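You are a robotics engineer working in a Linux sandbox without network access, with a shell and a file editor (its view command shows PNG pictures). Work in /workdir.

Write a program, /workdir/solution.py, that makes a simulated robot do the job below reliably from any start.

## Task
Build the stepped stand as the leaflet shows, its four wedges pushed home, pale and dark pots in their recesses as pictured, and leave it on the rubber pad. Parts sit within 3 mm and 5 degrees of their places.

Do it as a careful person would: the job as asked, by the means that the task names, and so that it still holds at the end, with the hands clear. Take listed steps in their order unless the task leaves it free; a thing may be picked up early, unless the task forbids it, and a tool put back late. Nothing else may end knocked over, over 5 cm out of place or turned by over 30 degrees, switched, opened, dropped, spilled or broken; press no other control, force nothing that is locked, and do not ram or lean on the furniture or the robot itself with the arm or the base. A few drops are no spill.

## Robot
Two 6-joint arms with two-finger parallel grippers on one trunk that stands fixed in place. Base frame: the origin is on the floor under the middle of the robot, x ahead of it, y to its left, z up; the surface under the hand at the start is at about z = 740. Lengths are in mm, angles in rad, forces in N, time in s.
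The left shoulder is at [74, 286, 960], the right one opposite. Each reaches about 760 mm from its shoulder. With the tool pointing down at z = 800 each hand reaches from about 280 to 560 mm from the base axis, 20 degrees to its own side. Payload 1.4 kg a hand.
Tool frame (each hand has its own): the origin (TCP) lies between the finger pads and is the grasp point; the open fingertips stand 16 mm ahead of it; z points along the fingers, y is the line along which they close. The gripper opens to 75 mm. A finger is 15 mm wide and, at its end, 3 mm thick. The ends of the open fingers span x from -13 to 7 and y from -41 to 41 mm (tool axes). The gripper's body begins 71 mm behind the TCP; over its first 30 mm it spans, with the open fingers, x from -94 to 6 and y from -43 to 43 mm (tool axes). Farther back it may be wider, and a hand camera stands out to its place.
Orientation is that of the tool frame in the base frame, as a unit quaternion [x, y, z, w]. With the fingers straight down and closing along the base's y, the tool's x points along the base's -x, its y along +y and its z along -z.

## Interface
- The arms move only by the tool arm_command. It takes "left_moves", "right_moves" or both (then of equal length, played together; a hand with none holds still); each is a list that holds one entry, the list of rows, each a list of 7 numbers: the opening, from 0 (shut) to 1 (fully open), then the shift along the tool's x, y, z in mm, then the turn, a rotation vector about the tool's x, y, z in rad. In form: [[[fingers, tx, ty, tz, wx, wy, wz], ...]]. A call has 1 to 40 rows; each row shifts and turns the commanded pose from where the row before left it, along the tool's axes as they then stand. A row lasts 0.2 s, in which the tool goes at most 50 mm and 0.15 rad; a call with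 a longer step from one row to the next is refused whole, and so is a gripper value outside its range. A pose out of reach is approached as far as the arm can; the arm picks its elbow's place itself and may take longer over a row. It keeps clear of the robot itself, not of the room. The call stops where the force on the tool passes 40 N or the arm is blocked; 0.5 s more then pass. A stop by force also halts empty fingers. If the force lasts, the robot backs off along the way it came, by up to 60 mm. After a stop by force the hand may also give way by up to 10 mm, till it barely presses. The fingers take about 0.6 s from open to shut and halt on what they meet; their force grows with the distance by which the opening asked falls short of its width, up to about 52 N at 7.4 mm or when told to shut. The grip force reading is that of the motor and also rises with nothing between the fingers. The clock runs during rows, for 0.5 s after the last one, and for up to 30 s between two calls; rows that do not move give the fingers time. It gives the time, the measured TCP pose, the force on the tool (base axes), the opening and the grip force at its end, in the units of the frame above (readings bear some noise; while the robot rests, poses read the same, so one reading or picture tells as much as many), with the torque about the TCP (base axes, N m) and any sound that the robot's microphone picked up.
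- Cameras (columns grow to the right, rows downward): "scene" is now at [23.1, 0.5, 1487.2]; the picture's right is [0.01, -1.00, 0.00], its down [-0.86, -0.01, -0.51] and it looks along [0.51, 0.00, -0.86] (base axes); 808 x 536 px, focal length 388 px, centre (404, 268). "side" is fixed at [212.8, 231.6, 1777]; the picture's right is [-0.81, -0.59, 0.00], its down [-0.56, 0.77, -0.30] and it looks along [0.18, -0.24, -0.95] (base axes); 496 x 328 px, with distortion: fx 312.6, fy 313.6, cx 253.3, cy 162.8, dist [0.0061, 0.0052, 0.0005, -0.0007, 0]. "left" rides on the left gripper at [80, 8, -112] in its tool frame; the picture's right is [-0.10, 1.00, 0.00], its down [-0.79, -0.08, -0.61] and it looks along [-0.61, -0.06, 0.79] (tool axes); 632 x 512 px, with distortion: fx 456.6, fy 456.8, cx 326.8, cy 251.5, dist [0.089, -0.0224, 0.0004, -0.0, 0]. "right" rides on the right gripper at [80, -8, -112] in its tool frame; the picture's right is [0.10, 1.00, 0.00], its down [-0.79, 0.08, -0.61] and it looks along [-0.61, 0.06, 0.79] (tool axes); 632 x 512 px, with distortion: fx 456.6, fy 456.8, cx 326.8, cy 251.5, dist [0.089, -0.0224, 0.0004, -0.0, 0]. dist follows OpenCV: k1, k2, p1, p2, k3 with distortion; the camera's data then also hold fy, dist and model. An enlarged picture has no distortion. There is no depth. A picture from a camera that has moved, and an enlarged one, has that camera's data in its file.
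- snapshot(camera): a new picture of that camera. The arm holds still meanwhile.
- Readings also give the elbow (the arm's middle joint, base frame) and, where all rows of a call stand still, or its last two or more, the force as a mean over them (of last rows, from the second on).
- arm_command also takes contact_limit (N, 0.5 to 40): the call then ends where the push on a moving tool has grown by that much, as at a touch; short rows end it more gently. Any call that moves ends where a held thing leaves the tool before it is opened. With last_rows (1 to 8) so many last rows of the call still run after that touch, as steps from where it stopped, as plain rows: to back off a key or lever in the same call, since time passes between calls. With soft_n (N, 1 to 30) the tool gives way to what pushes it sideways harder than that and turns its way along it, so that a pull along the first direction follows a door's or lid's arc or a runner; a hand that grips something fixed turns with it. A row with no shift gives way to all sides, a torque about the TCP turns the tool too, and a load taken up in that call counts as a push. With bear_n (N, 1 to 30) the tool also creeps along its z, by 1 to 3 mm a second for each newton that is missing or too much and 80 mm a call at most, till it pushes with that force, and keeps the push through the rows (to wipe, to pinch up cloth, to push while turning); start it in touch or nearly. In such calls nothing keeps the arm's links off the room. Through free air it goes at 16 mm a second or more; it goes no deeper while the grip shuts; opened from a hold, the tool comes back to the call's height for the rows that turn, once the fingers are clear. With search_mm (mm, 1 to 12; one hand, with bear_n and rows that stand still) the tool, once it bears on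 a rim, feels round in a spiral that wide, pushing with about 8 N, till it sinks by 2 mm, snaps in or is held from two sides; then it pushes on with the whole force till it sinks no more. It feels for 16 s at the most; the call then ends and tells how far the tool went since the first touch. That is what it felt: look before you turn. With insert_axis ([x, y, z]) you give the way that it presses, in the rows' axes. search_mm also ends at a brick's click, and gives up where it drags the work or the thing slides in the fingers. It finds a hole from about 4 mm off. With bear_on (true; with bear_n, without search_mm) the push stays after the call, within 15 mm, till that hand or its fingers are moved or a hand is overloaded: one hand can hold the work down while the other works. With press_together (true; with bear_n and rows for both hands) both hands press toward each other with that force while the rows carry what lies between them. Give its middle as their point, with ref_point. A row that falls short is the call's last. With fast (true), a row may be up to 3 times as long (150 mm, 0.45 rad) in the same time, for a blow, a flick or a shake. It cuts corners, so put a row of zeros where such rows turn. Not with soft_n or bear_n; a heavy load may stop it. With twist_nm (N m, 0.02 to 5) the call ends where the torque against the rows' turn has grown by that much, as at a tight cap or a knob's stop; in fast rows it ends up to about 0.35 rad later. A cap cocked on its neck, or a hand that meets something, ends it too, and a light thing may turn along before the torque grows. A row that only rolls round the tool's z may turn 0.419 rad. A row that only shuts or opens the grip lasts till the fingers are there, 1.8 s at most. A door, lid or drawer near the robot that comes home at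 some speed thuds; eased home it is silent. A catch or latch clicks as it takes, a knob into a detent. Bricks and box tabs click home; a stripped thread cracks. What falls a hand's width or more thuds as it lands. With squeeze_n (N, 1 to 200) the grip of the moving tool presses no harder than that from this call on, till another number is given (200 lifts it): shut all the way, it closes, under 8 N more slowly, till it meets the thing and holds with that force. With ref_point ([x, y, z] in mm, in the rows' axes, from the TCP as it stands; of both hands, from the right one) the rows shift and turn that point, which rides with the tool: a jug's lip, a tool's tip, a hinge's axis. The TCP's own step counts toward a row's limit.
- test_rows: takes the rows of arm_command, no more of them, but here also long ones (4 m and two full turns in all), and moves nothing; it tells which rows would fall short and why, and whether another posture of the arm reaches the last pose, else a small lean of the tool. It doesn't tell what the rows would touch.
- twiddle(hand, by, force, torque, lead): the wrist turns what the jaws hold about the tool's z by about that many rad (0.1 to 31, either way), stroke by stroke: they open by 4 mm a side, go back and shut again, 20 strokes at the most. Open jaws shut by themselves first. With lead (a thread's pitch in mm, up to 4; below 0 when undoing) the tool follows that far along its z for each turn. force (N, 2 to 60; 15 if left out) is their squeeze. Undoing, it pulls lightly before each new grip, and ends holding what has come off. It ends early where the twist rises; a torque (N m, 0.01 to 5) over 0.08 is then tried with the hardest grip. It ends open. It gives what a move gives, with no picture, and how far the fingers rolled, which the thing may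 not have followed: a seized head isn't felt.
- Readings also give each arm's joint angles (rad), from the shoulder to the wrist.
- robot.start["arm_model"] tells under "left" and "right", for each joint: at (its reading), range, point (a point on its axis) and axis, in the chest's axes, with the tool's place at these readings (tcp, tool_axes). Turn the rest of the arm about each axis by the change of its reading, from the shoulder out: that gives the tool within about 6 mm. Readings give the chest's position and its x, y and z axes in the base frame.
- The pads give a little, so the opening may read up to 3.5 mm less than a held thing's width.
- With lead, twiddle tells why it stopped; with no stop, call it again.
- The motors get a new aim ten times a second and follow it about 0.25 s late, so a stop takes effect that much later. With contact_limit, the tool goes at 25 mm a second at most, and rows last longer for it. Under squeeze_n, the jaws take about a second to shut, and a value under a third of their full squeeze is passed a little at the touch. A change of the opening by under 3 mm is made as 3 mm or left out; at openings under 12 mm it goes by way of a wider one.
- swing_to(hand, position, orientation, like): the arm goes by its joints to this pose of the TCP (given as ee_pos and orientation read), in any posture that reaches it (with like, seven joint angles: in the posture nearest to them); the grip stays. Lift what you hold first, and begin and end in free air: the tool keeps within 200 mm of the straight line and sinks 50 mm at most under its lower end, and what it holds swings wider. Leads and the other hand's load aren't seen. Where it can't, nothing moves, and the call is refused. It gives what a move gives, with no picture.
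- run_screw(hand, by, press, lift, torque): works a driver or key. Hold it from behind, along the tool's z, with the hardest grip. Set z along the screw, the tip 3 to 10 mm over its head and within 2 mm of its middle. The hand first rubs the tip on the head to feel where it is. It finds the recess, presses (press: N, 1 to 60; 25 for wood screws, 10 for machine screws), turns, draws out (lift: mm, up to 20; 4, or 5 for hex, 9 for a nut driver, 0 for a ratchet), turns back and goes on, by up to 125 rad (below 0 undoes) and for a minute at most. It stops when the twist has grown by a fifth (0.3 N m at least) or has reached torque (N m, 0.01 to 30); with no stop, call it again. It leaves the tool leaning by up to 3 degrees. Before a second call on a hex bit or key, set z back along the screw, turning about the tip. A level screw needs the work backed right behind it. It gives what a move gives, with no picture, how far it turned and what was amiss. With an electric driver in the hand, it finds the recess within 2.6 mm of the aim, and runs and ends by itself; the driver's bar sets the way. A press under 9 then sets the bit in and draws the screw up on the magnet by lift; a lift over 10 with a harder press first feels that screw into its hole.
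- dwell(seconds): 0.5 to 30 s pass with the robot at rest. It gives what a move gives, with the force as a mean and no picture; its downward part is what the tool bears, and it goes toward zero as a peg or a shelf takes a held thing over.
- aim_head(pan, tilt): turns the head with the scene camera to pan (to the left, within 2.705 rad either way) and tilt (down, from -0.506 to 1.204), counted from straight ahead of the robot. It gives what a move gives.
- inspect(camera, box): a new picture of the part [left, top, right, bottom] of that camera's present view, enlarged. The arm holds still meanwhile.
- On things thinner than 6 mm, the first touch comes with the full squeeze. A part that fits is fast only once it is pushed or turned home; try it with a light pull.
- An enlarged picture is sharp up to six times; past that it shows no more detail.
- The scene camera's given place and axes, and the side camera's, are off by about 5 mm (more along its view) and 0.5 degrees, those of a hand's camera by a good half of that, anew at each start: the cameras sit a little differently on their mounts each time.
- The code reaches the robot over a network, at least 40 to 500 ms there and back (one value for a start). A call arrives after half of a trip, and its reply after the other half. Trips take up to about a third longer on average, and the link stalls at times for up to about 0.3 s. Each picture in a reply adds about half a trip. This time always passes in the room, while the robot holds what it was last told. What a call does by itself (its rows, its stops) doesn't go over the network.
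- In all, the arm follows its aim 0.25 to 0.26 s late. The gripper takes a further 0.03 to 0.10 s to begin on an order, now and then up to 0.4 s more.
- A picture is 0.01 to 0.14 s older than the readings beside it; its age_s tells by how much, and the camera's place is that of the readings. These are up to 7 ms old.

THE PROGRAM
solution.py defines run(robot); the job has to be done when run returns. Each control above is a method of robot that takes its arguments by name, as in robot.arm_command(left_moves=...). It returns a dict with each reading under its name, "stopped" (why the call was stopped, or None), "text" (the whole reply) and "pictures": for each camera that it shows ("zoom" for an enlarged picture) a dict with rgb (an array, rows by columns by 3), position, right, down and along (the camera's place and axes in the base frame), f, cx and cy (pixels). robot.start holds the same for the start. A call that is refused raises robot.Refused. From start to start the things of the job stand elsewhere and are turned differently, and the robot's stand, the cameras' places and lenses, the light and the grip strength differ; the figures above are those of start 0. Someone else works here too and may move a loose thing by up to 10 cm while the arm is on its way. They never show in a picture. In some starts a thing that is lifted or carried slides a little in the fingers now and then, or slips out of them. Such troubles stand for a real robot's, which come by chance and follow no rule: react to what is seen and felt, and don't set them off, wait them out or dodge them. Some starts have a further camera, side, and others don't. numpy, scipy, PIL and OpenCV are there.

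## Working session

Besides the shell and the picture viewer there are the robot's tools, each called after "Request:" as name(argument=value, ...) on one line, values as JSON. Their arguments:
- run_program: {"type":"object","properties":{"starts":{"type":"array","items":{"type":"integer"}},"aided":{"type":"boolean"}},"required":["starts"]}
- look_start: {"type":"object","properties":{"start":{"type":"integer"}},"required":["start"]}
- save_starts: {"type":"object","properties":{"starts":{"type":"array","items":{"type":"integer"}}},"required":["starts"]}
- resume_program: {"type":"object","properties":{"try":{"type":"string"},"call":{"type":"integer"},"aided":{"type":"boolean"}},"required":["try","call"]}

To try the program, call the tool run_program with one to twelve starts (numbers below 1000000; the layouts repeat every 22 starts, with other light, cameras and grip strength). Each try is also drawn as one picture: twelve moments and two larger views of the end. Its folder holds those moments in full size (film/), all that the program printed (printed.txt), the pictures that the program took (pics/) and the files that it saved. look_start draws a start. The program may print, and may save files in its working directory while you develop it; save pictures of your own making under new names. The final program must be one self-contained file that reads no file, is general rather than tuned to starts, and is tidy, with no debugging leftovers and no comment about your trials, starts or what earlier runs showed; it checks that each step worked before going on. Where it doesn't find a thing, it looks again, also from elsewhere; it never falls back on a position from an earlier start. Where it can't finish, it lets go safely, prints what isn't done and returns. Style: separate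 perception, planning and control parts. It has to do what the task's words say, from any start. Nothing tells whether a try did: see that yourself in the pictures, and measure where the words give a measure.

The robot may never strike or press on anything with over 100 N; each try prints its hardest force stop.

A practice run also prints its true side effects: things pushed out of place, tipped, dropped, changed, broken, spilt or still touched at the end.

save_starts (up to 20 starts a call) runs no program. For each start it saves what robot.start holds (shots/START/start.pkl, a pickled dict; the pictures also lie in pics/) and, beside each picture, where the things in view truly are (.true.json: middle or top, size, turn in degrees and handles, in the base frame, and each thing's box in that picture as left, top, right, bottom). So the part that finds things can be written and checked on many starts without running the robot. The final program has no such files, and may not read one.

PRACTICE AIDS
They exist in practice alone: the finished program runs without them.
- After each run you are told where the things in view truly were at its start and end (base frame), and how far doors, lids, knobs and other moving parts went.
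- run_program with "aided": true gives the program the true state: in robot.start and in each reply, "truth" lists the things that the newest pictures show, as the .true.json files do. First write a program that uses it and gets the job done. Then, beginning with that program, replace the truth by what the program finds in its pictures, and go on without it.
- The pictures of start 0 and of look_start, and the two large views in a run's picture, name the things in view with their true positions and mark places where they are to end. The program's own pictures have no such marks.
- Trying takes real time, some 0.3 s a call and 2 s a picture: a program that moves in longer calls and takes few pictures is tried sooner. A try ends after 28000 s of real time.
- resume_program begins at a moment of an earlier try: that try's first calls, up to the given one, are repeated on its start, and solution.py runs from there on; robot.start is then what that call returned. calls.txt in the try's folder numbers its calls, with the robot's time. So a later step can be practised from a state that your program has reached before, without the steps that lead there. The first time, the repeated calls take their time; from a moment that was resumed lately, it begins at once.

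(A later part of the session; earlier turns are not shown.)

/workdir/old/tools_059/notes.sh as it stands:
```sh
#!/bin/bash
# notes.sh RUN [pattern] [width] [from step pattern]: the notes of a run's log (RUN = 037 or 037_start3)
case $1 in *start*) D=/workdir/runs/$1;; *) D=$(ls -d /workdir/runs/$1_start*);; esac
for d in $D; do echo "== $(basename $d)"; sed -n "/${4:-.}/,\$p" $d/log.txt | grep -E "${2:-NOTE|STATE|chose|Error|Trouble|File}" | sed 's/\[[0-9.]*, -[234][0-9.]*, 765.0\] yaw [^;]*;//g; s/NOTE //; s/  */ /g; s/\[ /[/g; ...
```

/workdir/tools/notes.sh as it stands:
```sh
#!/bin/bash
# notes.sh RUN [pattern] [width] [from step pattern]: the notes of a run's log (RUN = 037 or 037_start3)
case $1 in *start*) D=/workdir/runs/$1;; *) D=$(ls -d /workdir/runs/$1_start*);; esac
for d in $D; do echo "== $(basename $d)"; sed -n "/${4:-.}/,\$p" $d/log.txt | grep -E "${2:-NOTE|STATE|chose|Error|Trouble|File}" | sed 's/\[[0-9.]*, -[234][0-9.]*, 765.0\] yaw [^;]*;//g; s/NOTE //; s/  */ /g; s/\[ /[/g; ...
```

Request:
run_program(starts=[89,91,92,99,100,101,102,103,104,105,106,107], aided=true)

```text
start 89: the program ran to its end; ended at 1920 s after 1211 calls; force stops 0; side effects: none; picture: runs/060_start89/film.png
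truly, at the start (base frame, mm): rubber pad top [415.0, -50.0, 744.0], turned -90.0 degrees; stepped side board middle [400.0, -229.0, 847.0], turned 0.0 degrees; stepped side board middle [400.0, -281.0, 847.0], turned 0.0 degrees; tenoned stretcher middle [571.0, 219.0, 746.0], turned -87.0 degrees; tenoned stretcher middle [628.0, 194.0, 746.0], turned -89.0 degrees; wedge middle [570.0, -309.0, 765.0], turned 0.0 degrees; wedge middle [570.0, -343.0, 765.0], turned 0.0 degrees; wedge middle [570.0, -377.0, 765.0], turned 0.0 degrees; wedge middle [570.0, -411.0, 765.0], turned 0.0 degrees; step shelf middle [313.0, 216.0, 745.0], turned -94.0 degrees; pale little pot middle [297.0, -336.0, 768.0], turned -102.0 degrees; dark little pot middle [330.0, -440.0, 768.0], turned -151.0 degrees; step shelf middle [403.0, 212.0, 745.0], turned -90.0 degrees; dark little pot middle [424.0, -422.0, 768.0], turned 95.0 degrees; pale little pot middle [587.0, -215.0, 768.0], turned -46.0 degrees; step shelf middle [500.0, 237.0, 745.0], turned -92.0 degrees
truly, at the end (base frame, mm): rubber pad top [415.0, -50.0, 744.0], turned -90.0 degrees; stepped side board middle [408.0, -149.0, 847.0], turned 2.0 degrees; stepped side board middle [402.0, 22.0, 846.0], turned 2.0 degrees; tenoned stretcher middle [465.0, -61.0, 772.0], turned -88.0 degrees; tenoned stretcher middle [340.0, -66.0, 772.0], turned -88.0 degrees; wedge middle [344.0, -166.0, 778.0], turned 91.0 degrees; wedge middle [337.0, 34.0, 777.0], turned -87.0 degrees; wedge middle [468.0, -161.0, 778.0], turned -88.0 degrees; wedge middle [461.0, 39.0, 779.0], turned -87.0 degrees; step shelf middle [331.0, -66.0, 807.0], turned -88.0 degrees; pale little pot middle [329.0, -27.0, 835.0], turned 2.0 degrees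; dark little pot middle [390.0, -24.0, 867.0], turned -88.0 degrees; step shelf middle [392.0, -63.0, 839.0], turned -88.0 degrees; dark little pot middle [332.0, -107.0, 835.0], turned 93.0 degrees; pale little pot middle [393.0, -104.0, 867.0], turned -88.0 degrees; step shelf middle [455.0, -61.0, 871.0], turned -88.0 degrees
The stand is built.

start 91: the program ran to its end; ended at 2057 s after 1390 calls; force stops 2, the hardest at 42 N; side effects: none; picture: runs/060_start91/film.png
truly, at the start (base frame, mm): rubber pad top [315.0, -100.0, 744.0], turned -90.0 degrees; stepped side board middle [300.0, -279.0, 847.0], turned 0.0 degrees; stepped side board middle [300.0, -331.0, 847.0], turned 0.0 degrees; tenoned stretcher middle [468.0, 171.0, 746.0], turned -89.0 degrees; tenoned stretcher middle [570.0, 92.0, 746.0], turned -90.0 degrees; wedge middle [470.0, -359.0, 765.0], turned 0.0 degrees; wedge middle [470.0, -393.0, 765.0], turned 0.0 degrees; wedge middle [470.0, -427.0, 765.0], turned 0.0 degrees; wedge middle [470.0, -461.0, 765.0], turned 0.0 degrees; step shelf middle [210.0, 168.0, 745.0], turned -89.0 degrees; pale little pot middle [278.0, -419.0, 768.0], turned -81.0 degrees; dark little pot middle [204.0, -498.0, 768.0], turned 30.0 degrees; step shelf middle [303.0, 163.0, 745.0], turned -94.0 degrees; dark little pot middle [383.0, -411.0, 768.0], turned 62.0 degrees; pale little pot middle [380.0, -508.0, 768.0], turned 32.0 degrees; step shelf middle [391.0, 162.0, 745.0], turned -90.0 degrees
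truly, at the end (base frame, mm): rubber pad top [315.0, -100.0, 744.0], turned -90.0 degrees; stepped side board middle [311.0, -196.0, 846.0], turned 8.0 degrees; stepped side board middle [286.0, -26.0, 847.0], turned 8.0 degrees; tenoned stretcher middle [357.0, -102.0, 772.0], turned -82.0 degrees; tenoned stretcher middle [234.0, -120.0, 772.0], turned -82.0 degrees; wedge middle [249.0, -219.0, 778.0], turned 98.0 degrees; wedge middle [220.0, -21.0, 777.0], turned -81.0 degrees; wedge middle [372.0, -201.0, 778.0], turned -83.0 degrees; wedge middle [343.0, -3.0, 777.0], turned -81.0 degrees; step shelf middle [347.0, -103.0, 871.0], turned -82.0 degrees; pale little pot middle [218.0, -83.0, 835.0], turned -82.0 degrees; dark little pot middle [353.0, -142.0, 899.0], turned -172.0 degrees; step shelf middle [224.0, -122.0, 807.0], turned -82.0 degrees; dark little pot middle [229.0, -161.0, 835.0], turned 99.0 degrees; pale little pot middle [342.0, -64.0, 899.0], turned 97.0 degrees; step shelf middle [285.0, -113.0, 839.0], turned -82.0 degrees
The stand is built.

start 92: the program ran to its end; ended at 1774 s after 1092 calls; force stops 0; side effects: none; picture: runs/060_start92/film.png
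truly, at the start (base frame, mm): rubber pad top [415.0, 0.0, 744.0], turned -90.0 degrees; stepped side board middle [399.0, -179.0, 847.0], turned 0.0 degrees; stepped side board middle [399.0, -231.0, 847.0], turned 0.0 degrees; tenoned stretcher middle [576.0, 254.0, 746.0], turned -89.0 degrees; tenoned stretcher middle [626.0, 274.0, 746.0], turned -90.0 degrees; wedge middle [570.0, -259.0, 765.0], turned 0.0 degrees; wedge middle [570.0, -293.0, 765.0], turned 0.0 degrees; wedge middle [570.0, -327.0, 765.0], turned 0.0 degrees; wedge middle [570.0, -361.0, 765.0], turned 0.0 degrees; step shelf middle [313.0, 268.0, 745.0], turned -90.0 degrees; pale little pot middle [377.0, -361.0, 768.0], turned 75.0 degrees; dark little pot middle [287.0, -316.0, 768.0], turned 53.0 degrees; step shelf middle [409.0, 265.0, 745.0], turned -93.0 degrees; dark little pot middle [582.0, -157.0, 768.0], turned -27.0 degrees; pale little pot middle [710.0, -237.0, 768.0], turned -124.0 degrees; step shelf middle [498.0, 277.0, 745.0], turned -89.0 degrees
truly, at the end (base frame, mm): rubber pad top [415.0, 0.0, 744.0], turned -90.0 degrees; stepped side board middle [403.0, -103.0, 847.0], turned 0.0 degrees; stepped side board middle [403.0, 69.0, 847.0], turned 0.0 degrees; tenoned stretcher middle [463.0, -17.0, 772.0], turned -90.0 degrees; tenoned stretcher middle [339.0, -17.0, 772.0], turned -90.0 degrees; wedge middle [339.0, -117.0, 777.0], turned 89.0 degrees; wedge middle [339.0, 83.0, 777.0], turned -90.0 degrees; wedge middle [463.0, -117.0, 778.0], turned -90.0 degrees; wedge middle [464.0, 83.0, 778.0], turned -89.0 degrees; step shelf middle [328.0, -17.0, 807.0], turned -90.0 degrees; pale little pot middle [328.0, 23.0, 835.0], turned 90.0 degrees; dark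 little pot middle [451.0, -58.0, 899.0], turned 89.0 degrees; step shelf middle [391.0, -17.0, 839.0], turned -90.0 degrees; dark little pot middle [391.0, 24.0, 867.0], turned -90.0 degrees; pale little pot middle [452.0, 23.0, 899.0], turned -90.0 degrees; step shelf middle [452.0, -18.0, 871.0], turned -90.0 degrees
The stand is built.

start 99: the program ran to its end; ended at 127 s after 77 calls; force stops 0; side effects: none; picture: runs/060_start99/film.png
truly, at the start (base frame, mm): rubber pad top [415.0, 0.0, 744.0], turned -90.0 degrees; stepped side board middle [400.0, -179.0, 847.0], turned 0.0 degrees; stepped side board middle [400.0, -231.0, 847.0], turned 0.0 degrees; tenoned stretcher middle [570.0, 251.0, 746.0], turned -90.0 degrees; tenoned stretcher middle [641.0, 313.0, 746.0], turned -93.0 degrees; wedge middle [570.0, -259.0, 765.0], turned 0.0 degrees; wedge middle [570.0, -293.0, 765.0], turned 0.0 degrees; wedge middle [570.0, -327.0, 765.0], turned 0.0 degrees; wedge middle [570.0, -361.0, 765.0], turned 0.0 degrees; step shelf middle [307.0, 271.0, 745.0], turned -85.0 degrees; pale little pot middle [295.0, -314.0, 768.0], turned -76.0 degrees; dark little pot middle [285.0, -396.0, 768.0], turned -140.0 degrees; step shelf middle [403.0, 262.0, 745.0], turned -90.0 degrees; dark little pot middle [401.0, -377.0, 768.0], turned 66.0 degrees; pale little pot middle [721.0, -379.0, 768.0], turned -23.0 degrees; step shelf middle [497.0, 269.0, 745.0], turned -85.0 degrees
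truly, at the end (base frame, mm): rubber pad top [415.0, 0.0, 744.0], turned -90.0 degrees; stepped side board middle [400.0, -179.0, 847.0], turned 0.0 degrees; stepped side board middle [400.0, -231.0, 847.0], turned 0.0 degrees; tenoned stretcher middle [570.0, 251.0, 746.0], turned -90.0 degrees; tenoned stretcher middle [641.0, 313.0, 746.0], turned -93.0 degrees; wedge middle [570.0, -259.0, 765.0], turned 0.0 degrees; wedge middle [570.0, -293.0, 765.0], turned 0.0 degrees; wedge middle [570.0, -327.0, 765.0], turned 0.0 degrees; wedge middle [570.0, -361.0, 765.0], turned 0.0 degrees; step shelf middle [307.0, 271.0, 745.0], turned -85.0 degrees; pale little pot middle [295.0, -314.0, 768.0], turned -76.0 degrees; dark little pot middle [285.0, -396.0, 768.0], turned -140.0 degrees; step shelf middle [403.0, 262.0, 745.0], turned -90.0 degrees; dark little pot middle [401.0, -377.0, 768.0], turned 66.0 degrees; pale little pot middle [721.0, -379.0, 768.0], turned -23.0 degrees; step shelf middle [497.0, 269.0, 745.0], turned -85.0 degrees
Stopped: the board went astray. Not done: the first board, the stretchers, the second board, the wedges, the shelves, the sign, the pots, the last check.

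start 100: the program ran to its end; ended at 1622 s after 1075 calls; force stops 0; side effects: none; picture: runs/060_start100/film.png
truly, at the start (base frame, mm): rubber pad top [415.0, -50.0, 744.0], turned -90.0 degrees; stepped side board middle [399.0, -229.0, 847.0], turned 0.0 degrees; stepped side board middle [399.0, -281.0, 847.0], turned 0.0 degrees; tenoned stretcher middle [573.0, 209.0, 746.0], turned -93.0 degrees; tenoned stretcher middle [629.0, 215.0, 746.0], turned -90.0 degrees; wedge middle [570.0, -309.0, 765.0], turned 0.0 degrees; wedge middle [570.0, -343.0, 765.0], turned 0.0 degrees; wedge middle [570.0, -377.0, 765.0], turned 0.0 degrees; step shelf middle [311.0, 222.0, 745.0], turned -87.0 degrees; pale little pot middle [380.0, -372.0, 768.0], turned -85.0 degrees; dark little pot middle [293.0, -399.0, 768.0], turned -113.0 degrees; step shelf middle [410.0, 225.0, 745.0], turned -91.0 degrees; dark little pot middle [567.0, -462.0, 768.0], turned -108.0 degrees; pale little pot middle [475.0, -443.0, 768.0], turned -167.0 degrees; step shelf middle [491.0, 212.0, 745.0], turned -90.0 degrees; pale little pot middle [643.0, -236.0, 768.0], turned 52.0 degrees
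truly, at the end (base frame, mm): rubber pad top [415.0, -50.0, 744.0], turned -90.0 degrees; stepped side board middle [407.0, -161.0, 847.0], turned 2.0 degrees; stepped side board middle [401.0, 10.0, 846.0], turned 2.0 degrees; tenoned stretcher middle [463.0, -74.0, 772.0], turned -88.0 degrees; tenoned stretcher middle [340.0, -77.0, 772.0], turned -88.0 degrees; wedge middle [342.0, -177.0, 777.0], turned 91.0 degrees; wedge middle [337.0, 23.0, 778.0], turned -87.0 degrees; wedge middle [466.0, -174.0, 778.0], turned -89.0 degrees; wedge middle [460.0, 26.0, 778.0], turned -87.0 degrees; step shelf middle [391.0, -76.0, 839.0], turned -88.0 degrees; pale little pot middle [329.0, -37.0, 835.0], turned -88.0 degrees; dark little pot middle [332.0, -116.0, 835.0], turned 2.0 degrees; step shelf middle [453.0, -74.0, 871.0], turned -88.0 degrees; dark little pot middle [454.0, -113.0, 899.0], turned 1.0 degrees; pale little pot middle [392.0, -116.0, 867.0], turned -89.0 degrees; step shelf middle [330.0, -77.0, 807.0], turned -88.0 degrees
The stand is built.

start 101: the program ran to its end; ended at 1741 s after 1160 calls; force stops 0; side effects: none; picture: runs/060_start101/film.png
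truly, at the start (base frame, mm): rubber pad top [365.0, -100.0, 744.0], turned -90.0 degrees; stepped side board middle [349.0, -279.0, 847.0], turned 0.0 degrees; stepped side board middle [349.0, -331.0, 847.0], turned 0.0 degrees; tenoned stretcher middle [503.0, 162.0, 746.0], turned -89.0 degrees; tenoned stretcher middle [570.0, 178.0, 746.0], turned -92.0 degrees; wedge middle [520.0, -359.0, 765.0], turned 0.0 degrees; wedge middle [520.0, -393.0, 765.0], turned 0.0 degrees; wedge middle [520.0, -427.0, 765.0], turned 0.0 degrees; wedge middle [520.0, -461.0, 765.0], turned 0.0 degrees; step shelf middle [265.0, 162.0, 745.0], turned -90.0 degrees; pale little pot middle [241.0, -402.0, 768.0], turned -93.0 degrees; dark little pot middle [271.0, -483.0, 768.0], turned -88.0 degrees; step shelf middle [364.0, 166.0, 745.0], turned -92.0 degrees; dark little pot middle [387.0, -472.0, 768.0], turned -1.0 degrees; pale little pot middle [363.0, -395.0, 768.0], turned 143.0 degrees; step shelf middle [441.0, 162.0, 745.0], turned -90.0 degrees
truly, at the end (base frame, mm): rubber pad top [365.0, -100.0, 744.0], turned -90.0 degrees; stepped side board middle [357.0, -197.0, 847.0], turned 1.0 degrees; stepped side board middle [355.0, -26.0, 846.0], turned 1.0 degrees; tenoned stretcher middle [415.0, -111.0, 772.0], turned -89.0 degrees; tenoned stretcher middle [291.0, -112.0, 772.0], turned -89.0 degrees; wedge middle [290.0, -13.0, 778.0], turned -89.0 degrees; wedge middle [416.0, -211.0, 778.0], turned -90.0 degrees; wedge middle [413.0, -11.0, 779.0], turned -88.0 degrees; step shelf middle [405.0, -111.0, 871.0], turned -89.0 degrees; pale little pot middle [281.0, -73.0, 835.0], turned 1.0 degrees; dark little pot middle [343.0, -72.0, 867.0], turned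 1.0 degrees; step shelf middle [281.0, -113.0, 807.0], turned -89.0 degrees; dark little pot middle [283.0, -154.0, 835.0], turned 91.0 degrees; pale little pot middle [343.0, -152.0, 867.0], turned -179.0 degrees; step shelf middle [343.0, -112.0, 839.0], turned -89.0 degrees; pale little pot middle [404.0, -71.0, 899.0], turned -179.0 degrees
The stand is built.

start 102: the program ran to its end; ended at 1910 s after 1195 calls; force stops 0; side effects: none; picture: runs/060_start102/film.png
truly, at the start (base frame, mm): rubber pad top [415.0, -100.0, 744.0], turned -90.0 degrees; stepped side board middle [400.0, -279.0, 847.0], turned 0.0 degrees; stepped side board middle [400.0, -331.0, 847.0], turned 0.0 degrees; tenoned stretcher middle [576.0, 169.0, 746.0], turned -89.0 degrees; tenoned stretcher middle [636.0, 185.0, 746.0], turned -87.0 degrees; wedge middle [570.0, -359.0, 765.0], turned 0.0 degrees; wedge middle [570.0, -393.0, 765.0], turned 0.0 degrees; wedge middle [570.0, -427.0, 765.0], turned 0.0 degrees; wedge middle [570.0, -461.0, 765.0], turned 0.0 degrees; step shelf middle [306.0, 170.0, 745.0], turned -86.0 degrees; pale little pot middle [399.0, -393.0, 768.0], turned 107.0 degrees; dark little pot middle [307.0, -402.0, 768.0], turned 152.0 degrees; step shelf middle [403.0, 175.0, 745.0], turned -83.0 degrees; dark little pot middle [636.0, -288.0, 768.0], turned 171.0 degrees; pale little pot middle [373.0, -480.0, 768.0], turned -101.0 degrees; step shelf middle [491.0, 162.0, 745.0], turned -90.0 degrees
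truly, at the end (base frame, mm): rubber pad top [415.0, -100.0, 744.0], turned -90.0 degrees; stepped side board middle [407.0, -202.0, 847.0], turned 2.0 degrees; stepped side board middle [402.0, -30.0, 847.0], turned 2.0 degrees; tenoned stretcher middle [464.0, -114.0, 772.0], turned -88.0 degrees; tenoned stretcher middle [340.0, -118.0, 772.0], turned -88.0 degrees; wedge middle [343.0, -218.0, 778.0], turned 91.0 degrees; wedge middle [337.0, -18.0, 777.0], turned -88.0 degrees; wedge middle [467.0, -214.0, 778.0], turned -90.0 degrees; wedge middle [461.0, -15.0, 778.0], turned -86.0 degrees; step shelf middle [330.0, -118.0, 807.0], turned -88.0 degrees; pale little pot middle [330.0, -78.0, 835.0], turned 92.0 degrees; dark little pot middle [331.0, -159.0, 835.0], turned -179.0 degrees; step shelf middle [455.0, -115.0, 871.0], turned -89.0 degrees; dark little pot middle [456.0, -155.0, 899.0], turned -179.0 degrees; pale little pot middle [393.0, -157.0, 867.0], turned 2.0 degrees; step shelf middle [392.0, -117.0, 839.0], turned -88.0 degrees
The stand is built.

start 103: the program ran to its end; ended at 2406 s after 1321 calls; force stops 0; side effects: none; picture: runs/060_start103/film.png
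truly, at the start (base frame, mm): rubber pad top [315.0, 0.0, 744.0], turned -90.0 degrees; stepped side board middle [299.0, -179.0, 847.0], turned 0.0 degrees; stepped side board middle [299.0, -231.0, 847.0], turned 0.0 degrees; tenoned stretcher middle [467.0, 265.0, 746.0], turned -90.0 degrees; tenoned stretcher middle [548.0, 113.0, 746.0], turned 91.0 degrees; wedge middle [470.0, -259.0, 765.0], turned 0.0 degrees; wedge middle [470.0, -293.0, 765.0], turned 0.0 degrees; wedge middle [470.0, -327.0, 765.0], turned 0.0 degrees; wedge middle [470.0, -361.0, 765.0], turned 0.0 degrees; step shelf middle [203.0, 263.0, 745.0], turned -94.0 degrees; pale little pot middle [556.0, -284.0, 768.0], turned -58.0 degrees; dark little pot middle [563.0, -380.0, 768.0], turned -121.0 degrees; step shelf middle [312.0, 264.0, 745.0], turned -88.0 degrees; dark little pot middle [477.0, -156.0, 768.0], turned -95.0 degrees; pale little pot middle [231.0, -320.0, 768.0], turned 104.0 degrees; step shelf middle [404.0, 288.0, 745.0], turned -92.0 degrees
truly, at the end (base frame, mm): rubber pad top [315.0, 0.0, 744.0], turned -90.0 degrees; stepped side board middle [295.0, -6.0, 847.0], turned -4.0 degrees; stepped side board middle [307.0, 162.0, 843.0], turned -4.0 degrees; tenoned stretcher middle [360.0, 69.0, 771.0], turned -94.0 degrees; tenoned stretcher middle [236.0, 79.0, 771.0], turned 86.0 degrees; wedge middle [229.0, -21.0, 779.0], turned 85.0 degrees; wedge middle [244.0, 179.0, 774.0], turned -94.0 degrees; wedge middle [352.0, -30.0, 778.0], turned -95.0 degrees; step shelf middle [203.0, 282.0, 745.0], turned -93.0 degrees; pale little pot middle [556.0, -284.0, 768.0], turned -58.0 degrees; dark little pot middle [563.0, -380.0, 768.0], turned -121.0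 degrees; step shelf middle [288.0, 80.0, 843.0], turned -94.0 degrees; dark little pot middle [477.0, -156.0, 768.0], turned -95.0 degrees; pale little pot middle [231.0, -320.0, 768.0], turned 104.0 degrees; step shelf middle [226.0, 82.0, 805.0], turned -94.0 degrees; pale little pot middle [313.0, -352.0, 768.0], turned 56.0 degrees
Stopped: the shelf went astray. Not done: the shelves, the sign, the pots, the last check.

start 104: the program ran to its end; ended at 1001 s after 672 calls; force stops 0; side effects: none; picture: runs/060_start104/film.png
truly, at the start (base frame, mm): rubber pad top [415.0, 0.0, 744.0], turned -90.0 degrees; stepped side board middle [399.0, -179.0, 847.0], turned 0.0 degrees; stepped side board middle [399.0, -231.0, 847.0], turned 0.0 degrees; tenoned stretcher middle [563.0, 267.0, 746.0], turned -93.0 degrees; tenoned stretcher middle [631.0, 186.0, 746.0], turned -87.0 degrees; wedge middle [570.0, -259.0, 765.0], turned 0.0 degrees; wedge middle [570.0, -293.0, 765.0], turned 0.0 degrees; wedge middle [570.0, -327.0, 765.0], turned 0.0 degrees; wedge middle [570.0, -361.0, 765.0], turned 0.0 degrees; step shelf middle [300.0, 266.0, 745.0], turned -91.0 degrees; pale little pot middle [296.0, -299.0, 768.0], turned 93.0 degrees; dark little pot middle [291.0, -385.0, 768.0], turned 49.0 degrees; step shelf middle [394.0, 267.0, 745.0], turned -90.0 degrees; dark little pot middle [688.0, -295.0, 768.0], turned -107.0 degrees; pale little pot middle [490.0, -344.0, 768.0], turned 41.0 degrees; step shelf middle [488.0, 266.0, 745.0], turned -91.0 degrees
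truly, at the end (base frame, mm): rubber pad top [415.0, 0.0, 744.0], turned -90.0 degrees; stepped side board middle [470.0, -99.0, 846.0], turned 11.0 degrees; stepped side board middle [433.0, 66.0, 847.0], turned 12.0 degrees; tenoned stretcher middle [510.0, -4.0, 772.0], turned -77.0 degrees; tenoned stretcher middle [388.0, -27.0, 772.0], turned -78.0 degrees; wedge middle [410.0, -125.0, 780.0], turned 102.0 degrees; wedge middle [367.0, 71.0, 779.0], turned -78.0 degrees; wedge middle [570.0, -327.0, 765.0], turned 0.0 degrees; wedge middle [570.0, -361.0, 765.0], turned 0.0 degrees; step shelf middle [297.0, 266.0, 745.0], turned -92.0 degrees; pale little pot middle [296.0, -299.0, 768.0], turned 93.0 degrees; dark little pot middle [291.0, -385.0, 768.0], turned 49.0 degrees; step shelf middle [394.0, 267.0, 745.0], turned -90.0 degrees; dark little pot middle [688.0, -295.0, 768.0], turned -107.0 degrees; pale little pot middle [490.0, -344.0, 768.0], turned 41.0 degrees; step shelf middle [488.0, 266.0, 745.0], turned -91.0 degrees
Stopped: the wedge went astray. Not done: the wedges, the shelves, the sign, the pots, the last check.

start 105: the program ran to its end; ended at 2403 s after 1290 calls; force stops 0; side effects: none; picture: runs/060_start105/film.png
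truly, at the start (base frame, mm): rubber pad top [365.0, -50.0, 744.0], turned -90.0 degrees; stepped side board middle [349.0, -229.0, 847.0], turned 0.0 degrees; stepped side board middle [349.0, -281.0, 847.0], turned 0.0 degrees; tenoned stretcher middle [514.0, 213.0, 746.0], turned -92.0 degrees; tenoned stretcher middle [571.0, 200.0, 746.0], turned -92.0 degrees; wedge middle [520.0, -309.0, 765.0], turned 0.0 degrees; wedge middle [520.0, -343.0, 765.0], turned 0.0 degrees; wedge middle [520.0, -377.0, 765.0], turned 0.0 degrees; wedge middle [520.0, -411.0, 765.0], turned 0.0 degrees; step shelf middle [257.0, 224.0, 745.0], turned -96.0 degrees; pale little pot middle [260.0, -341.0, 768.0], turned -95.0 degrees; dark little pot middle [255.0, -450.0, 768.0], turned 130.0 degrees; step shelf middle [353.0, 212.0, 745.0], turned -90.0 degrees; dark little pot middle [420.0, -411.0, 768.0], turned -76.0 degrees; pale little pot middle [339.0, -452.0, 768.0], turned 130.0 degrees; step shelf middle [437.0, 213.0, 745.0], turned -88.0 degrees
truly, at the end (base frame, mm): stepped side board middle [360.0, -146.0, 847.0], turned 5.0 degrees; stepped side board middle [345.0, 24.0, 846.0], turned 5.0 degrees; tenoned stretcher middle [289.0, -67.0, 772.0], turned -85.0 degrees; tenoned stretcher middle [412.0, -56.0, 772.0], turned -85.0 degrees; wedge middle [280.0, 33.0, 778.0], turned -85.0 degrees; wedge middle [421.0, -156.0, 777.0], turned -85.0 degrees; wedge middle [403.0, 44.0, 778.0], turned -85.0 degrees; step shelf middle [279.0, -67.0, 807.0], turned -85.0 degrees; pale little pot middle [276.0, -27.0, 835.0], turned 5.0 degrees; dark little pot middle [406.0, -97.0, 899.0], turned -175.0 degrees; step shelf middle [340.0, -62.0, 839.0], turned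 -85.0 degrees; dark little pot middle [282.0, -107.0, 835.0], turned -85.0 degrees; pale little pot middle [399.0, -17.0, 899.0], turned -176.0 degrees; step shelf middle [403.0, -57.0, 871.0], turned -85.0 degrees; pale little pot middle [343.0, -101.0, 867.0], turned -85.0 degrees; dark little pot middle [336.0, -21.0, 867.0], turned -175.0 degrees
The stand is built.

start 106: the program ran to its end; ended at 248 s after 150 calls; force stops 0; side effects: none; picture: runs/060_start106/film.png
truly, at the start (base frame, mm): rubber pad top [415.0, 0.0, 744.0], turned -90.0 degrees; stepped side board middle [399.0, -179.0, 847.0], turned 0.0 degrees; stepped side board middle [399.0, -231.0, 847.0], turned 0.0 degrees; tenoned stretcher middle [571.0, 258.0, 746.0], turned -93.0 degrees; tenoned stretcher middle [629.0, 265.0, 746.0], turned -90.0 degrees; wedge middle [570.0, -259.0, 765.0], turned 0.0 degrees; wedge middle [570.0, -293.0, 765.0], turned 0.0 degrees; wedge middle [570.0, -327.0, 765.0], turned 0.0 degrees; wedge middle [570.0, -361.0, 765.0], turned 0.0 degrees; step shelf middle [316.0, 271.0, 745.0], turned -88.0 degrees; pale little pot middle [481.0, -366.0, 768.0], turned -106.0 degrees; dark little pot middle [307.0, -333.0, 768.0], turned 166.0 degrees; step shelf middle [403.0, 262.0, 745.0], turned -90.0 degrees; dark little pot middle [675.0, -273.0, 768.0], turned 105.0 degrees; pale little pot middle [667.0, -399.0, 768.0], turned -81.0 degrees; step shelf middle [491.0, 264.0, 745.0], turned -94.0 degrees
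truly, at the end (base frame, mm): rubber pad top [415.0, 0.0, 744.0], turned -90.0 degrees; stepped side board middle [406.0, -99.0, 847.0], turned 0.0 degrees; stepped side board middle [399.0, -231.0, 847.0], turned 0.0 degrees; tenoned stretcher middle [465.0, -13.0, 763.0], turned -90.0 degrees; tenoned stretcher middle [668.0, 263.0, 746.0], turned -99.0 degrees; wedge middle [570.0, -259.0, 765.0], turned 0.0 degrees; wedge middle [570.0, -293.0, 765.0], turned 0.0 degrees; wedge middle [570.0, -327.0, 765.0], turned 0.0 degrees; wedge middle [570.0, -361.0, 765.0], turned 0.0 degrees; step shelf middle [316.0, 271.0, 745.0], turned -88.0 degrees; pale little pot middle [481.0, -366.0, 768.0], turned -106.0 degrees; dark little pot middle [307.0, -333.0, 768.0], turned 166.0 degrees; step shelf middle [403.0, 262.0, 745.0], turned -90.0 degrees; dark little pot middle [675.0, -273.0, 768.0], turned 105.0 degrees; pale little pot middle [667.0, -399.0, 768.0], turned -81.0 degrees; step shelf middle [491.0, 264.0, 745.0], turned -94.0 degrees
Stopped: the stretcher is out of reach. Not done: the stretchers, the second board, the wedges, the shelves, the sign, the pots, the last check.

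start 107: the program ran to its end; ended at 1754 s after 1007 calls; force stops 0; side effects: none; picture: runs/060_start107/film.png
truly, at the start (base frame, mm): rubber pad top [365.0, -50.0, 744.0], turned -90.0 degrees; stepped side board middle [350.0, -229.0, 847.0], turned 0.0 degrees; stepped side board middle [350.0, -281.0, 847.0], turned 0.0 degrees; tenoned stretcher middle [514.0, 218.0, 746.0], turned -92.0 degrees; tenoned stretcher middle [568.0, 205.0, 746.0], turned -91.0 degrees; wedge middle [520.0, -309.0, 765.0], turned 0.0 degrees; wedge middle [520.0, -343.0, 765.0], turned 0.0 degrees; wedge middle [520.0, -377.0, 765.0], turned 0.0 degrees; wedge middle [520.0, -411.0, 765.0], turned 0.0 degrees; step shelf middle [265.0, 220.0, 745.0], turned -85.0 degrees; pale little pot middle [347.0, -370.0, 768.0], turned 27.0 degrees; dark little pot middle [450.0, -338.0, 768.0], turned 30.0 degrees; step shelf middle [356.0, 216.0, 745.0], turned -86.0 degrees; dark little pot middle [655.0, -386.0, 768.0], turned -136.0 degrees; pale little pot middle [540.0, -233.0, 768.0], turned 169.0 degrees; step shelf middle [445.0, 222.0, 745.0], turned -90.0 degrees
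truly, at the end (base frame, mm): rubber pad top [365.0, -50.0, 744.0], turned -90.0 degrees; stepped side board middle [355.0, -156.0, 846.0], turned 2.0 degrees; stepped side board middle [351.0, 16.0, 847.0], turned 2.0 degrees; tenoned stretcher middle [413.0, -68.0, 772.0], turned -88.0 degrees; tenoned stretcher middle [289.0, -72.0, 772.0], turned -88.0 degrees; wedge middle [292.0, -172.0, 779.0], turned 91.0 degrees; wedge middle [286.0, 28.0, 777.0], turned -88.0 degrees; wedge middle [416.0, -168.0, 780.0], turned -89.0 degrees; wedge middle [410.0, 32.0, 779.0], turned -87.0 degrees; step shelf middle [340.0, -70.0, 839.0], turned -89.0 degrees; pale little pot middle [279.0, -32.0, 835.0], turned 2.0 degrees; dark little pot middle [281.0, -112.0, 835.0], turned 2.0 degrees; step shelf middle [279.0, -72.0, 807.0], turned -88.0 degrees; dark little pot middle [404.0, -107.0, 899.0], turned -89.0 degrees; pale little pot middle [341.0, -111.0, 867.0], turned -178.0 degrees; step shelf middle [402.0, -68.0, 871.0], turned -88.0 degrees
The stand is built.
```

```bash
cd /workdir && python3 tools/score.py 060 | cut -c1-190; tools/notes.sh 060 "TROUBLE|narrow" 95 | grep -v "narrow" | head -70
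```

```text
060_start100 span 171 str . . | wed 1,1,-1.5 -1,-1,-1.5 0,-1,-1.5 | she . . . | sig  | pot . 1,2,-0.5 . . .
060_start101 span 171 str . . | wed -0,-1,-1.5 -1,-0,-1.5 -1,-0,-0.5 | she . . . | sig  | pot . . . . .
060_start102 span 172 str . . | wed -0,-0,-2.5 -0,-1,-1.5 | she . . . | sig  | pot . . . . . .
060_start103 span 168 str -0,-5,-0.6 -0,-4,-0.6 | wed -0,-4,-0.5 0,-3,-5.5 -1,-4,-1.5 1,-4,-6.5 | she far -1,1,4.0 -1,-1,-2.0 | sig  | pot far far far far
060_start104 span 169 str . 0,4,0.4 | wed 0,3,0.5 1,4,-0.5 far far | she far far far | sig  | pot far far far far
060_start105 span 171 str . . | wed 1,0,-1.5 0,0,-1.5 | she . . . | sig . | pot . . . . . .
060_start106 span 132 str far far | wed far far far far | she far far far | sig  | pot far far far far
060_start107 span 172 str . . | wed 1,-1,-0.5 -0,-0,-2.5 1,1,0.5 -0,1,-0.5 | she . . . | sig  | pot . . . .
060_start89 span 171 str . . | wed -0,-0,-1.5 -0,-0,-2.5 0,0,-1.5 0,0,-0.5 | she . . . | sig  | pot . . . .
060_start91 span 172 str . . | wed -0,0,-1.5 -0,0,-2.5 0,0,-1.5 0,0,-2.5 | she . . . | sig  | pot . . . .
060_start92 span 172 str . . | wed 0,0,-2.5 0,0,-2.5 0,0,-1.5 2,0,-1.5 | she . . . | sig  | pot . . . .
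060_start99 span 52 str far far | wed far far far far | she far far far | sig  | pot far far far far
== 060_start100
== 060_start101
[708 1057s] TROUBLE the shelf went astray [258.9 165.8 740. ] [0. -0. -0.3] [329, 162, 745] yaw
== 060_start102
== 060_start103
[803 1431s] TROUBLE the shelf does not go into its place
[967 1748s] TROUBLE the shelf does not go into its place
[1132 2062s] TROUBLE the shelf does not go into its place
[1311 2385s] TROUBLE the shelf does not sit in its place
[1320 2398s] TROUBLE the shelf went astray [208.9 258.3 740. ] [0. -0. -4.1] [203, 282, 745] ya
== 060_start104
[486 709s] TROUBLE the wedge went astray [355.6 83.3 769.2] [-3.3 -2.9 -71.4] [367, 71, 779] ya
[502 736s] TROUBLE the wedge went astray [347.9 68.4 769.2] [-1.9 -0.8 -77. ] [410, -125, 780] 
[514 753s] TROUBLE the wedge went astray [348.3 67.1 769.2] [-3.2 -2.5 -78.6] [410, -125, 780] 
[593 880s] TROUBLE the wedge went astray [348.3 67.1 769.2] [-3.2 -2.5 -78.6] [367, 71, 779] ya
[671 1000s] TROUBLE the wedge went astray [348.3 67.1 769.2] [-3.2 -2.5 -78.6] [367, 71, 779] y
== 060_start105
== 060_start106
[126 213s] TROUBLE the stretcher went astray [621.8 258.9 746. ] [-0. -0. -0.] [465, -14, 764] 
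[135 224s] TROUBLE the stretcher is out of reach
[138 230s] TROUBLE the stretcher is out of reach
[141 234s] TROUBLE the stretcher is out of reach
[144 237s] TROUBLE the stretcher is out of reach
== 060_start107
== 060_start89
== 060_start91
[687 1020s] TROUBLE the wedge does not go into its place
[940 1389s] TROUBLE the shelf went astray [211.7 171. 740. ] [0. -0. 0.] [210, 168, 745] yaw -8
[1156 1698s] TROUBLE the pot went astray [273.7 -416.5 740. ] [0. 0. 9.1] [202, -386, 768] yaw 
[1182 1730s] TROUBLE the right arm was stopped: out of reach
[1191 1739s] TROUBLE the right arm was stopped: out of reach
[1200 1747s] TROUBLE the right arm was stopped: out of reach
== 060_start92
[115 178s] TROUBLE no free way for the left arm
== 060_start99
[42 74s] TROUBLE the board went astray [388.3 -185.6 745. ] [-0. 0. -0.5] [400, -179, 847] yaw 
[50 86s] TROUBLE the board went astray [388.3 -185.6 745. ] [-0. 0. -0.4] [400, -179, 847] yaw 
[58 98s] TROUBLE the board went astray [388.3 -185.6 745. ] [-0. 0. -0.4] [400, -179, 847] yaw 
[66 110s] TROUBLE the board went astray [388.3 -185.6 745. ] [-0. 0. -0.4] [400, -179, 847] yaw
[75 123s] TROUBLE the board went astray [388.3 -185.6 745. ] [-0. 0. -0.4] [400, -179, 847] yaw
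```

```bash
cd /workdir && grep "END" runs/060_start99/log.txt | cut -c12-80 | head -18; grep -n "  fit" runs/060_start99/log.txt | cut -d: -f2- | cut -c1-210 | awk 'NR<=2 || /head/ || /rack/ || /hand/' | head -22
```

```text
ND pad [404.7  -7.  744. ] [-0.   0.  -0.4]
ND table [404.7  -7.  744. ] [-0.   0.  -0.4]
ND rack [ 388.9 -211.7  740. ] [-0.   0.  -0.4]
ND sign holder [580.1  -8.  740. ] [-0.  -0.  -0.4]
ND leaflet [690.4 -29.9 740. ] [ 0. -0. -2.]
ND board [ 387.9 -237.8  745. ] [-0.1  0.  -0.5]
ND board [ 388.3 -185.6  745. ] [-0.   0.  -0.4]
ND shelf [298.9 265.  740. ] [ 0.  -0.   4.4]
ND shelf [394.7 255.2 740. ] [ 0.  -0.  -0.4]
ND shelf [489.  261.4 740. ] [ 0.  -0.   4.4]
ND stretcher [562.2 242.9 746. ] [ 0.  -0.  -0.1]
ND stretcher [633.3 304.5 746. ] [ 0.  -0.  -3.2]
ND pot [ 388.6 -383.7  740. ] [  0.   -0.  -24.8]
ND pot [ 282.8 -319.7  740. ] [ 0.   0.  13.6]
ND pot [ 272.3 -401.6  740. ] [-0.  -0.  40.5]
ND pot [ 595.7 -188.9  740. ] [ 0. -0. 35.]
ND pot [ 465.6 -317.9  740. ] [ 0.  -0.  -6.7]
ND pot [ 708.1 -387.7  740. ] [ -0.  -0. -24.]
[6 13s]   fit 1 0.0s 154/0.85 | pad 154/0.85 d[-1.8 -0.5 -0. ] [-0.   0.  -0.4]
[13 21s]   fit 2 0.1s 233/0.92 | camera 0/0.00 d[ 2.4 -0.2 -2. ] [ 0.2 -0.2  0.3]
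[25 36s]   fit 8 0.1s 154/0.94 264/0.93 | head 0/0.00 d[ 1.4  9.8 -9.2] [ 0.5 -0.1  0. ]
[25 36s]   fit 9 0.1s 154/0.94 264/0.93 | head 0/0.00 d[0.3 0.6 0.1] [ 0. -0.  0.]
[31 36s]   fit 23 1.6s 1488/0.78 1122/0.74 1115/0.87 | head 0/0.00 d[ 0.5 -3.1  0.8] [-0.2 -0.   0. ]; board 577/0.64 d[ 0.6  0.1 -0. ] [-0.  0.  0.]; board 814/0.63 d[0.6 0.1 0. ] [-0.  0.  0.]; shelf 359/0.84
[31 36s]   fit 24 1.5s 1488/0.78 1122/0.74 1115/0.87 | head 0/0.00 d[ 0.  -0.3  0. ] [-0. -0. -0.]; board 577/0.64 d[ 0.1 -0.  -0. ] [-0.  0. -0.]; board 814/0.63 d[ 0.1 -0.   0. ] [-0.  0.  0.]; shelf 359/0.84
[31 36s]   fit 25 0.3s 757/0.82 510/0.81 0/0.00 | rack 402/0.82 d[ 0.8 -0.  -0. ] [-0.   0.   0.1]; board 678/0.83 d[-0. -0.  0.] [-0.  0. -0.]; board 493/0.78 d[-0. -0. -0.] [-0.  0. -0.]
[33 54s]   fit 34 0.3s 1037/0.89 | hand 0/0.00 d[ 7.9 -5.6 -4.2] [-2.1 -0.8  0.9]
[33 54s]   fit 35 0.3s 1037/0.89 | hand 0/0.00 d[ 7.9 -5.6 -4.2] [-2.1 -0.8  0.9]
[35 60s]   fit 36 0.2s 679/0.86 | hand 0/0.00 d[-0.5 -0.4  0.1] [ 0.8 -0.2 -0.3]
[35 60s]   fit 37 0.2s 679/0.86 | hand 0/0.00 d[-0.5 -0.3  0.1] [ 0.8 -0.2 -0.3]
[38 70s]   fit 38 0.0s 0/0.00 | hand 0/0.00 d[0. 0. 0.] [0. 0. 0.]
[38 70s]   fit 39 0.0s 0/0.00 | hand 0/0.00 d[0. 0. 0.] [0. 0. 0.]
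[40 72s]   fit 40 0.0s 0/0.00 | hand 0/0.00 d[0. 0. 0.] [0. 0. 0.]
[40 72s]   fit 41 0.0s 0/0.00 | hand 0/0.00 d[0. 0. 0.] [0. 0. 0.]
[42 74s]   fit 42 0.0s 0/0.00 | hand 0/0.00 d[0. 0. 0.] [0. 0. 0.]; board 0/0.00 d[0. 0. 0.] [0. 0. 0.]
[42 74s]   fit 43 0.0s 0/0.00 | hand 0/0.00 d[0. 0. 0.] [0. 0. 0.]; board 0/0.00 d[0. 0. 0.] [0. 0. 0.]
[50 86s]   fit 46 0.0s 0/0.00 | hand 0/0.00 d[0. 0. 0.] [0. 0. 0.]; board 0/0.00 d[0. 0. 0.] [0. 0. 0.]
[50 86s]   fit 47 0.0s 0/0.00 | hand 0/0.00 d[0. 0. 0.] [0. 0. 0.]; board 0/0.00 d[0. 0. 0.] [0. 0. 0.]
[58 98s]   fit 50 0.0s 0/0.00 | hand 0/0.00 d[0. 0. 0.] [0. 0. 0.]; board 0/0.00 d[0. 0. 0.] [0. 0. 0.]
[58 98s]   fit 51 0.0s 0/0.00 | hand 0/0.00 d[0. 0. 0.] [0. 0. 0.]; board 0/0.00 d[0. 0. 0.] [0. 0. 0.]
[66 110s]   fit 54 0.0s 0/0.00 | hand 0/0.00 d[0. 0. 0.] [0. 0. 0.]; board 0/0.00 d[0. 0. 0.] [0. 0. 0.]
```

```bash
cd /workdir && ls && wc -l src/*.py && ls runs | tail -20
```

```text
exp
old
pics
runs
shots
solution.py
src
start0
tools
    84 src/a_geom.py
   145 src/b_kin.py
   217 src/c_shapes.py
   283 src/d_vision.py
    61 src/e_find.py
   257 src/f_eyes.py
    85 src/f_frame.py
   158 src/g_plan.py
   179 src/g_ways.py
   201 src/h_arm.py
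   291 src/i_hands.py
   332 src/i_scout.py
   415 src/j_job.py
  2708 total
052_start76
053_start63
054_start63
055_start63
056_start63
057_start63
058_start63
059_start63
060_start100
060_start101
060_start102
060_start103
060_start104
060_start105
060_start106
060_start107
060_start89
060_start91
060_start92
060_start99
```

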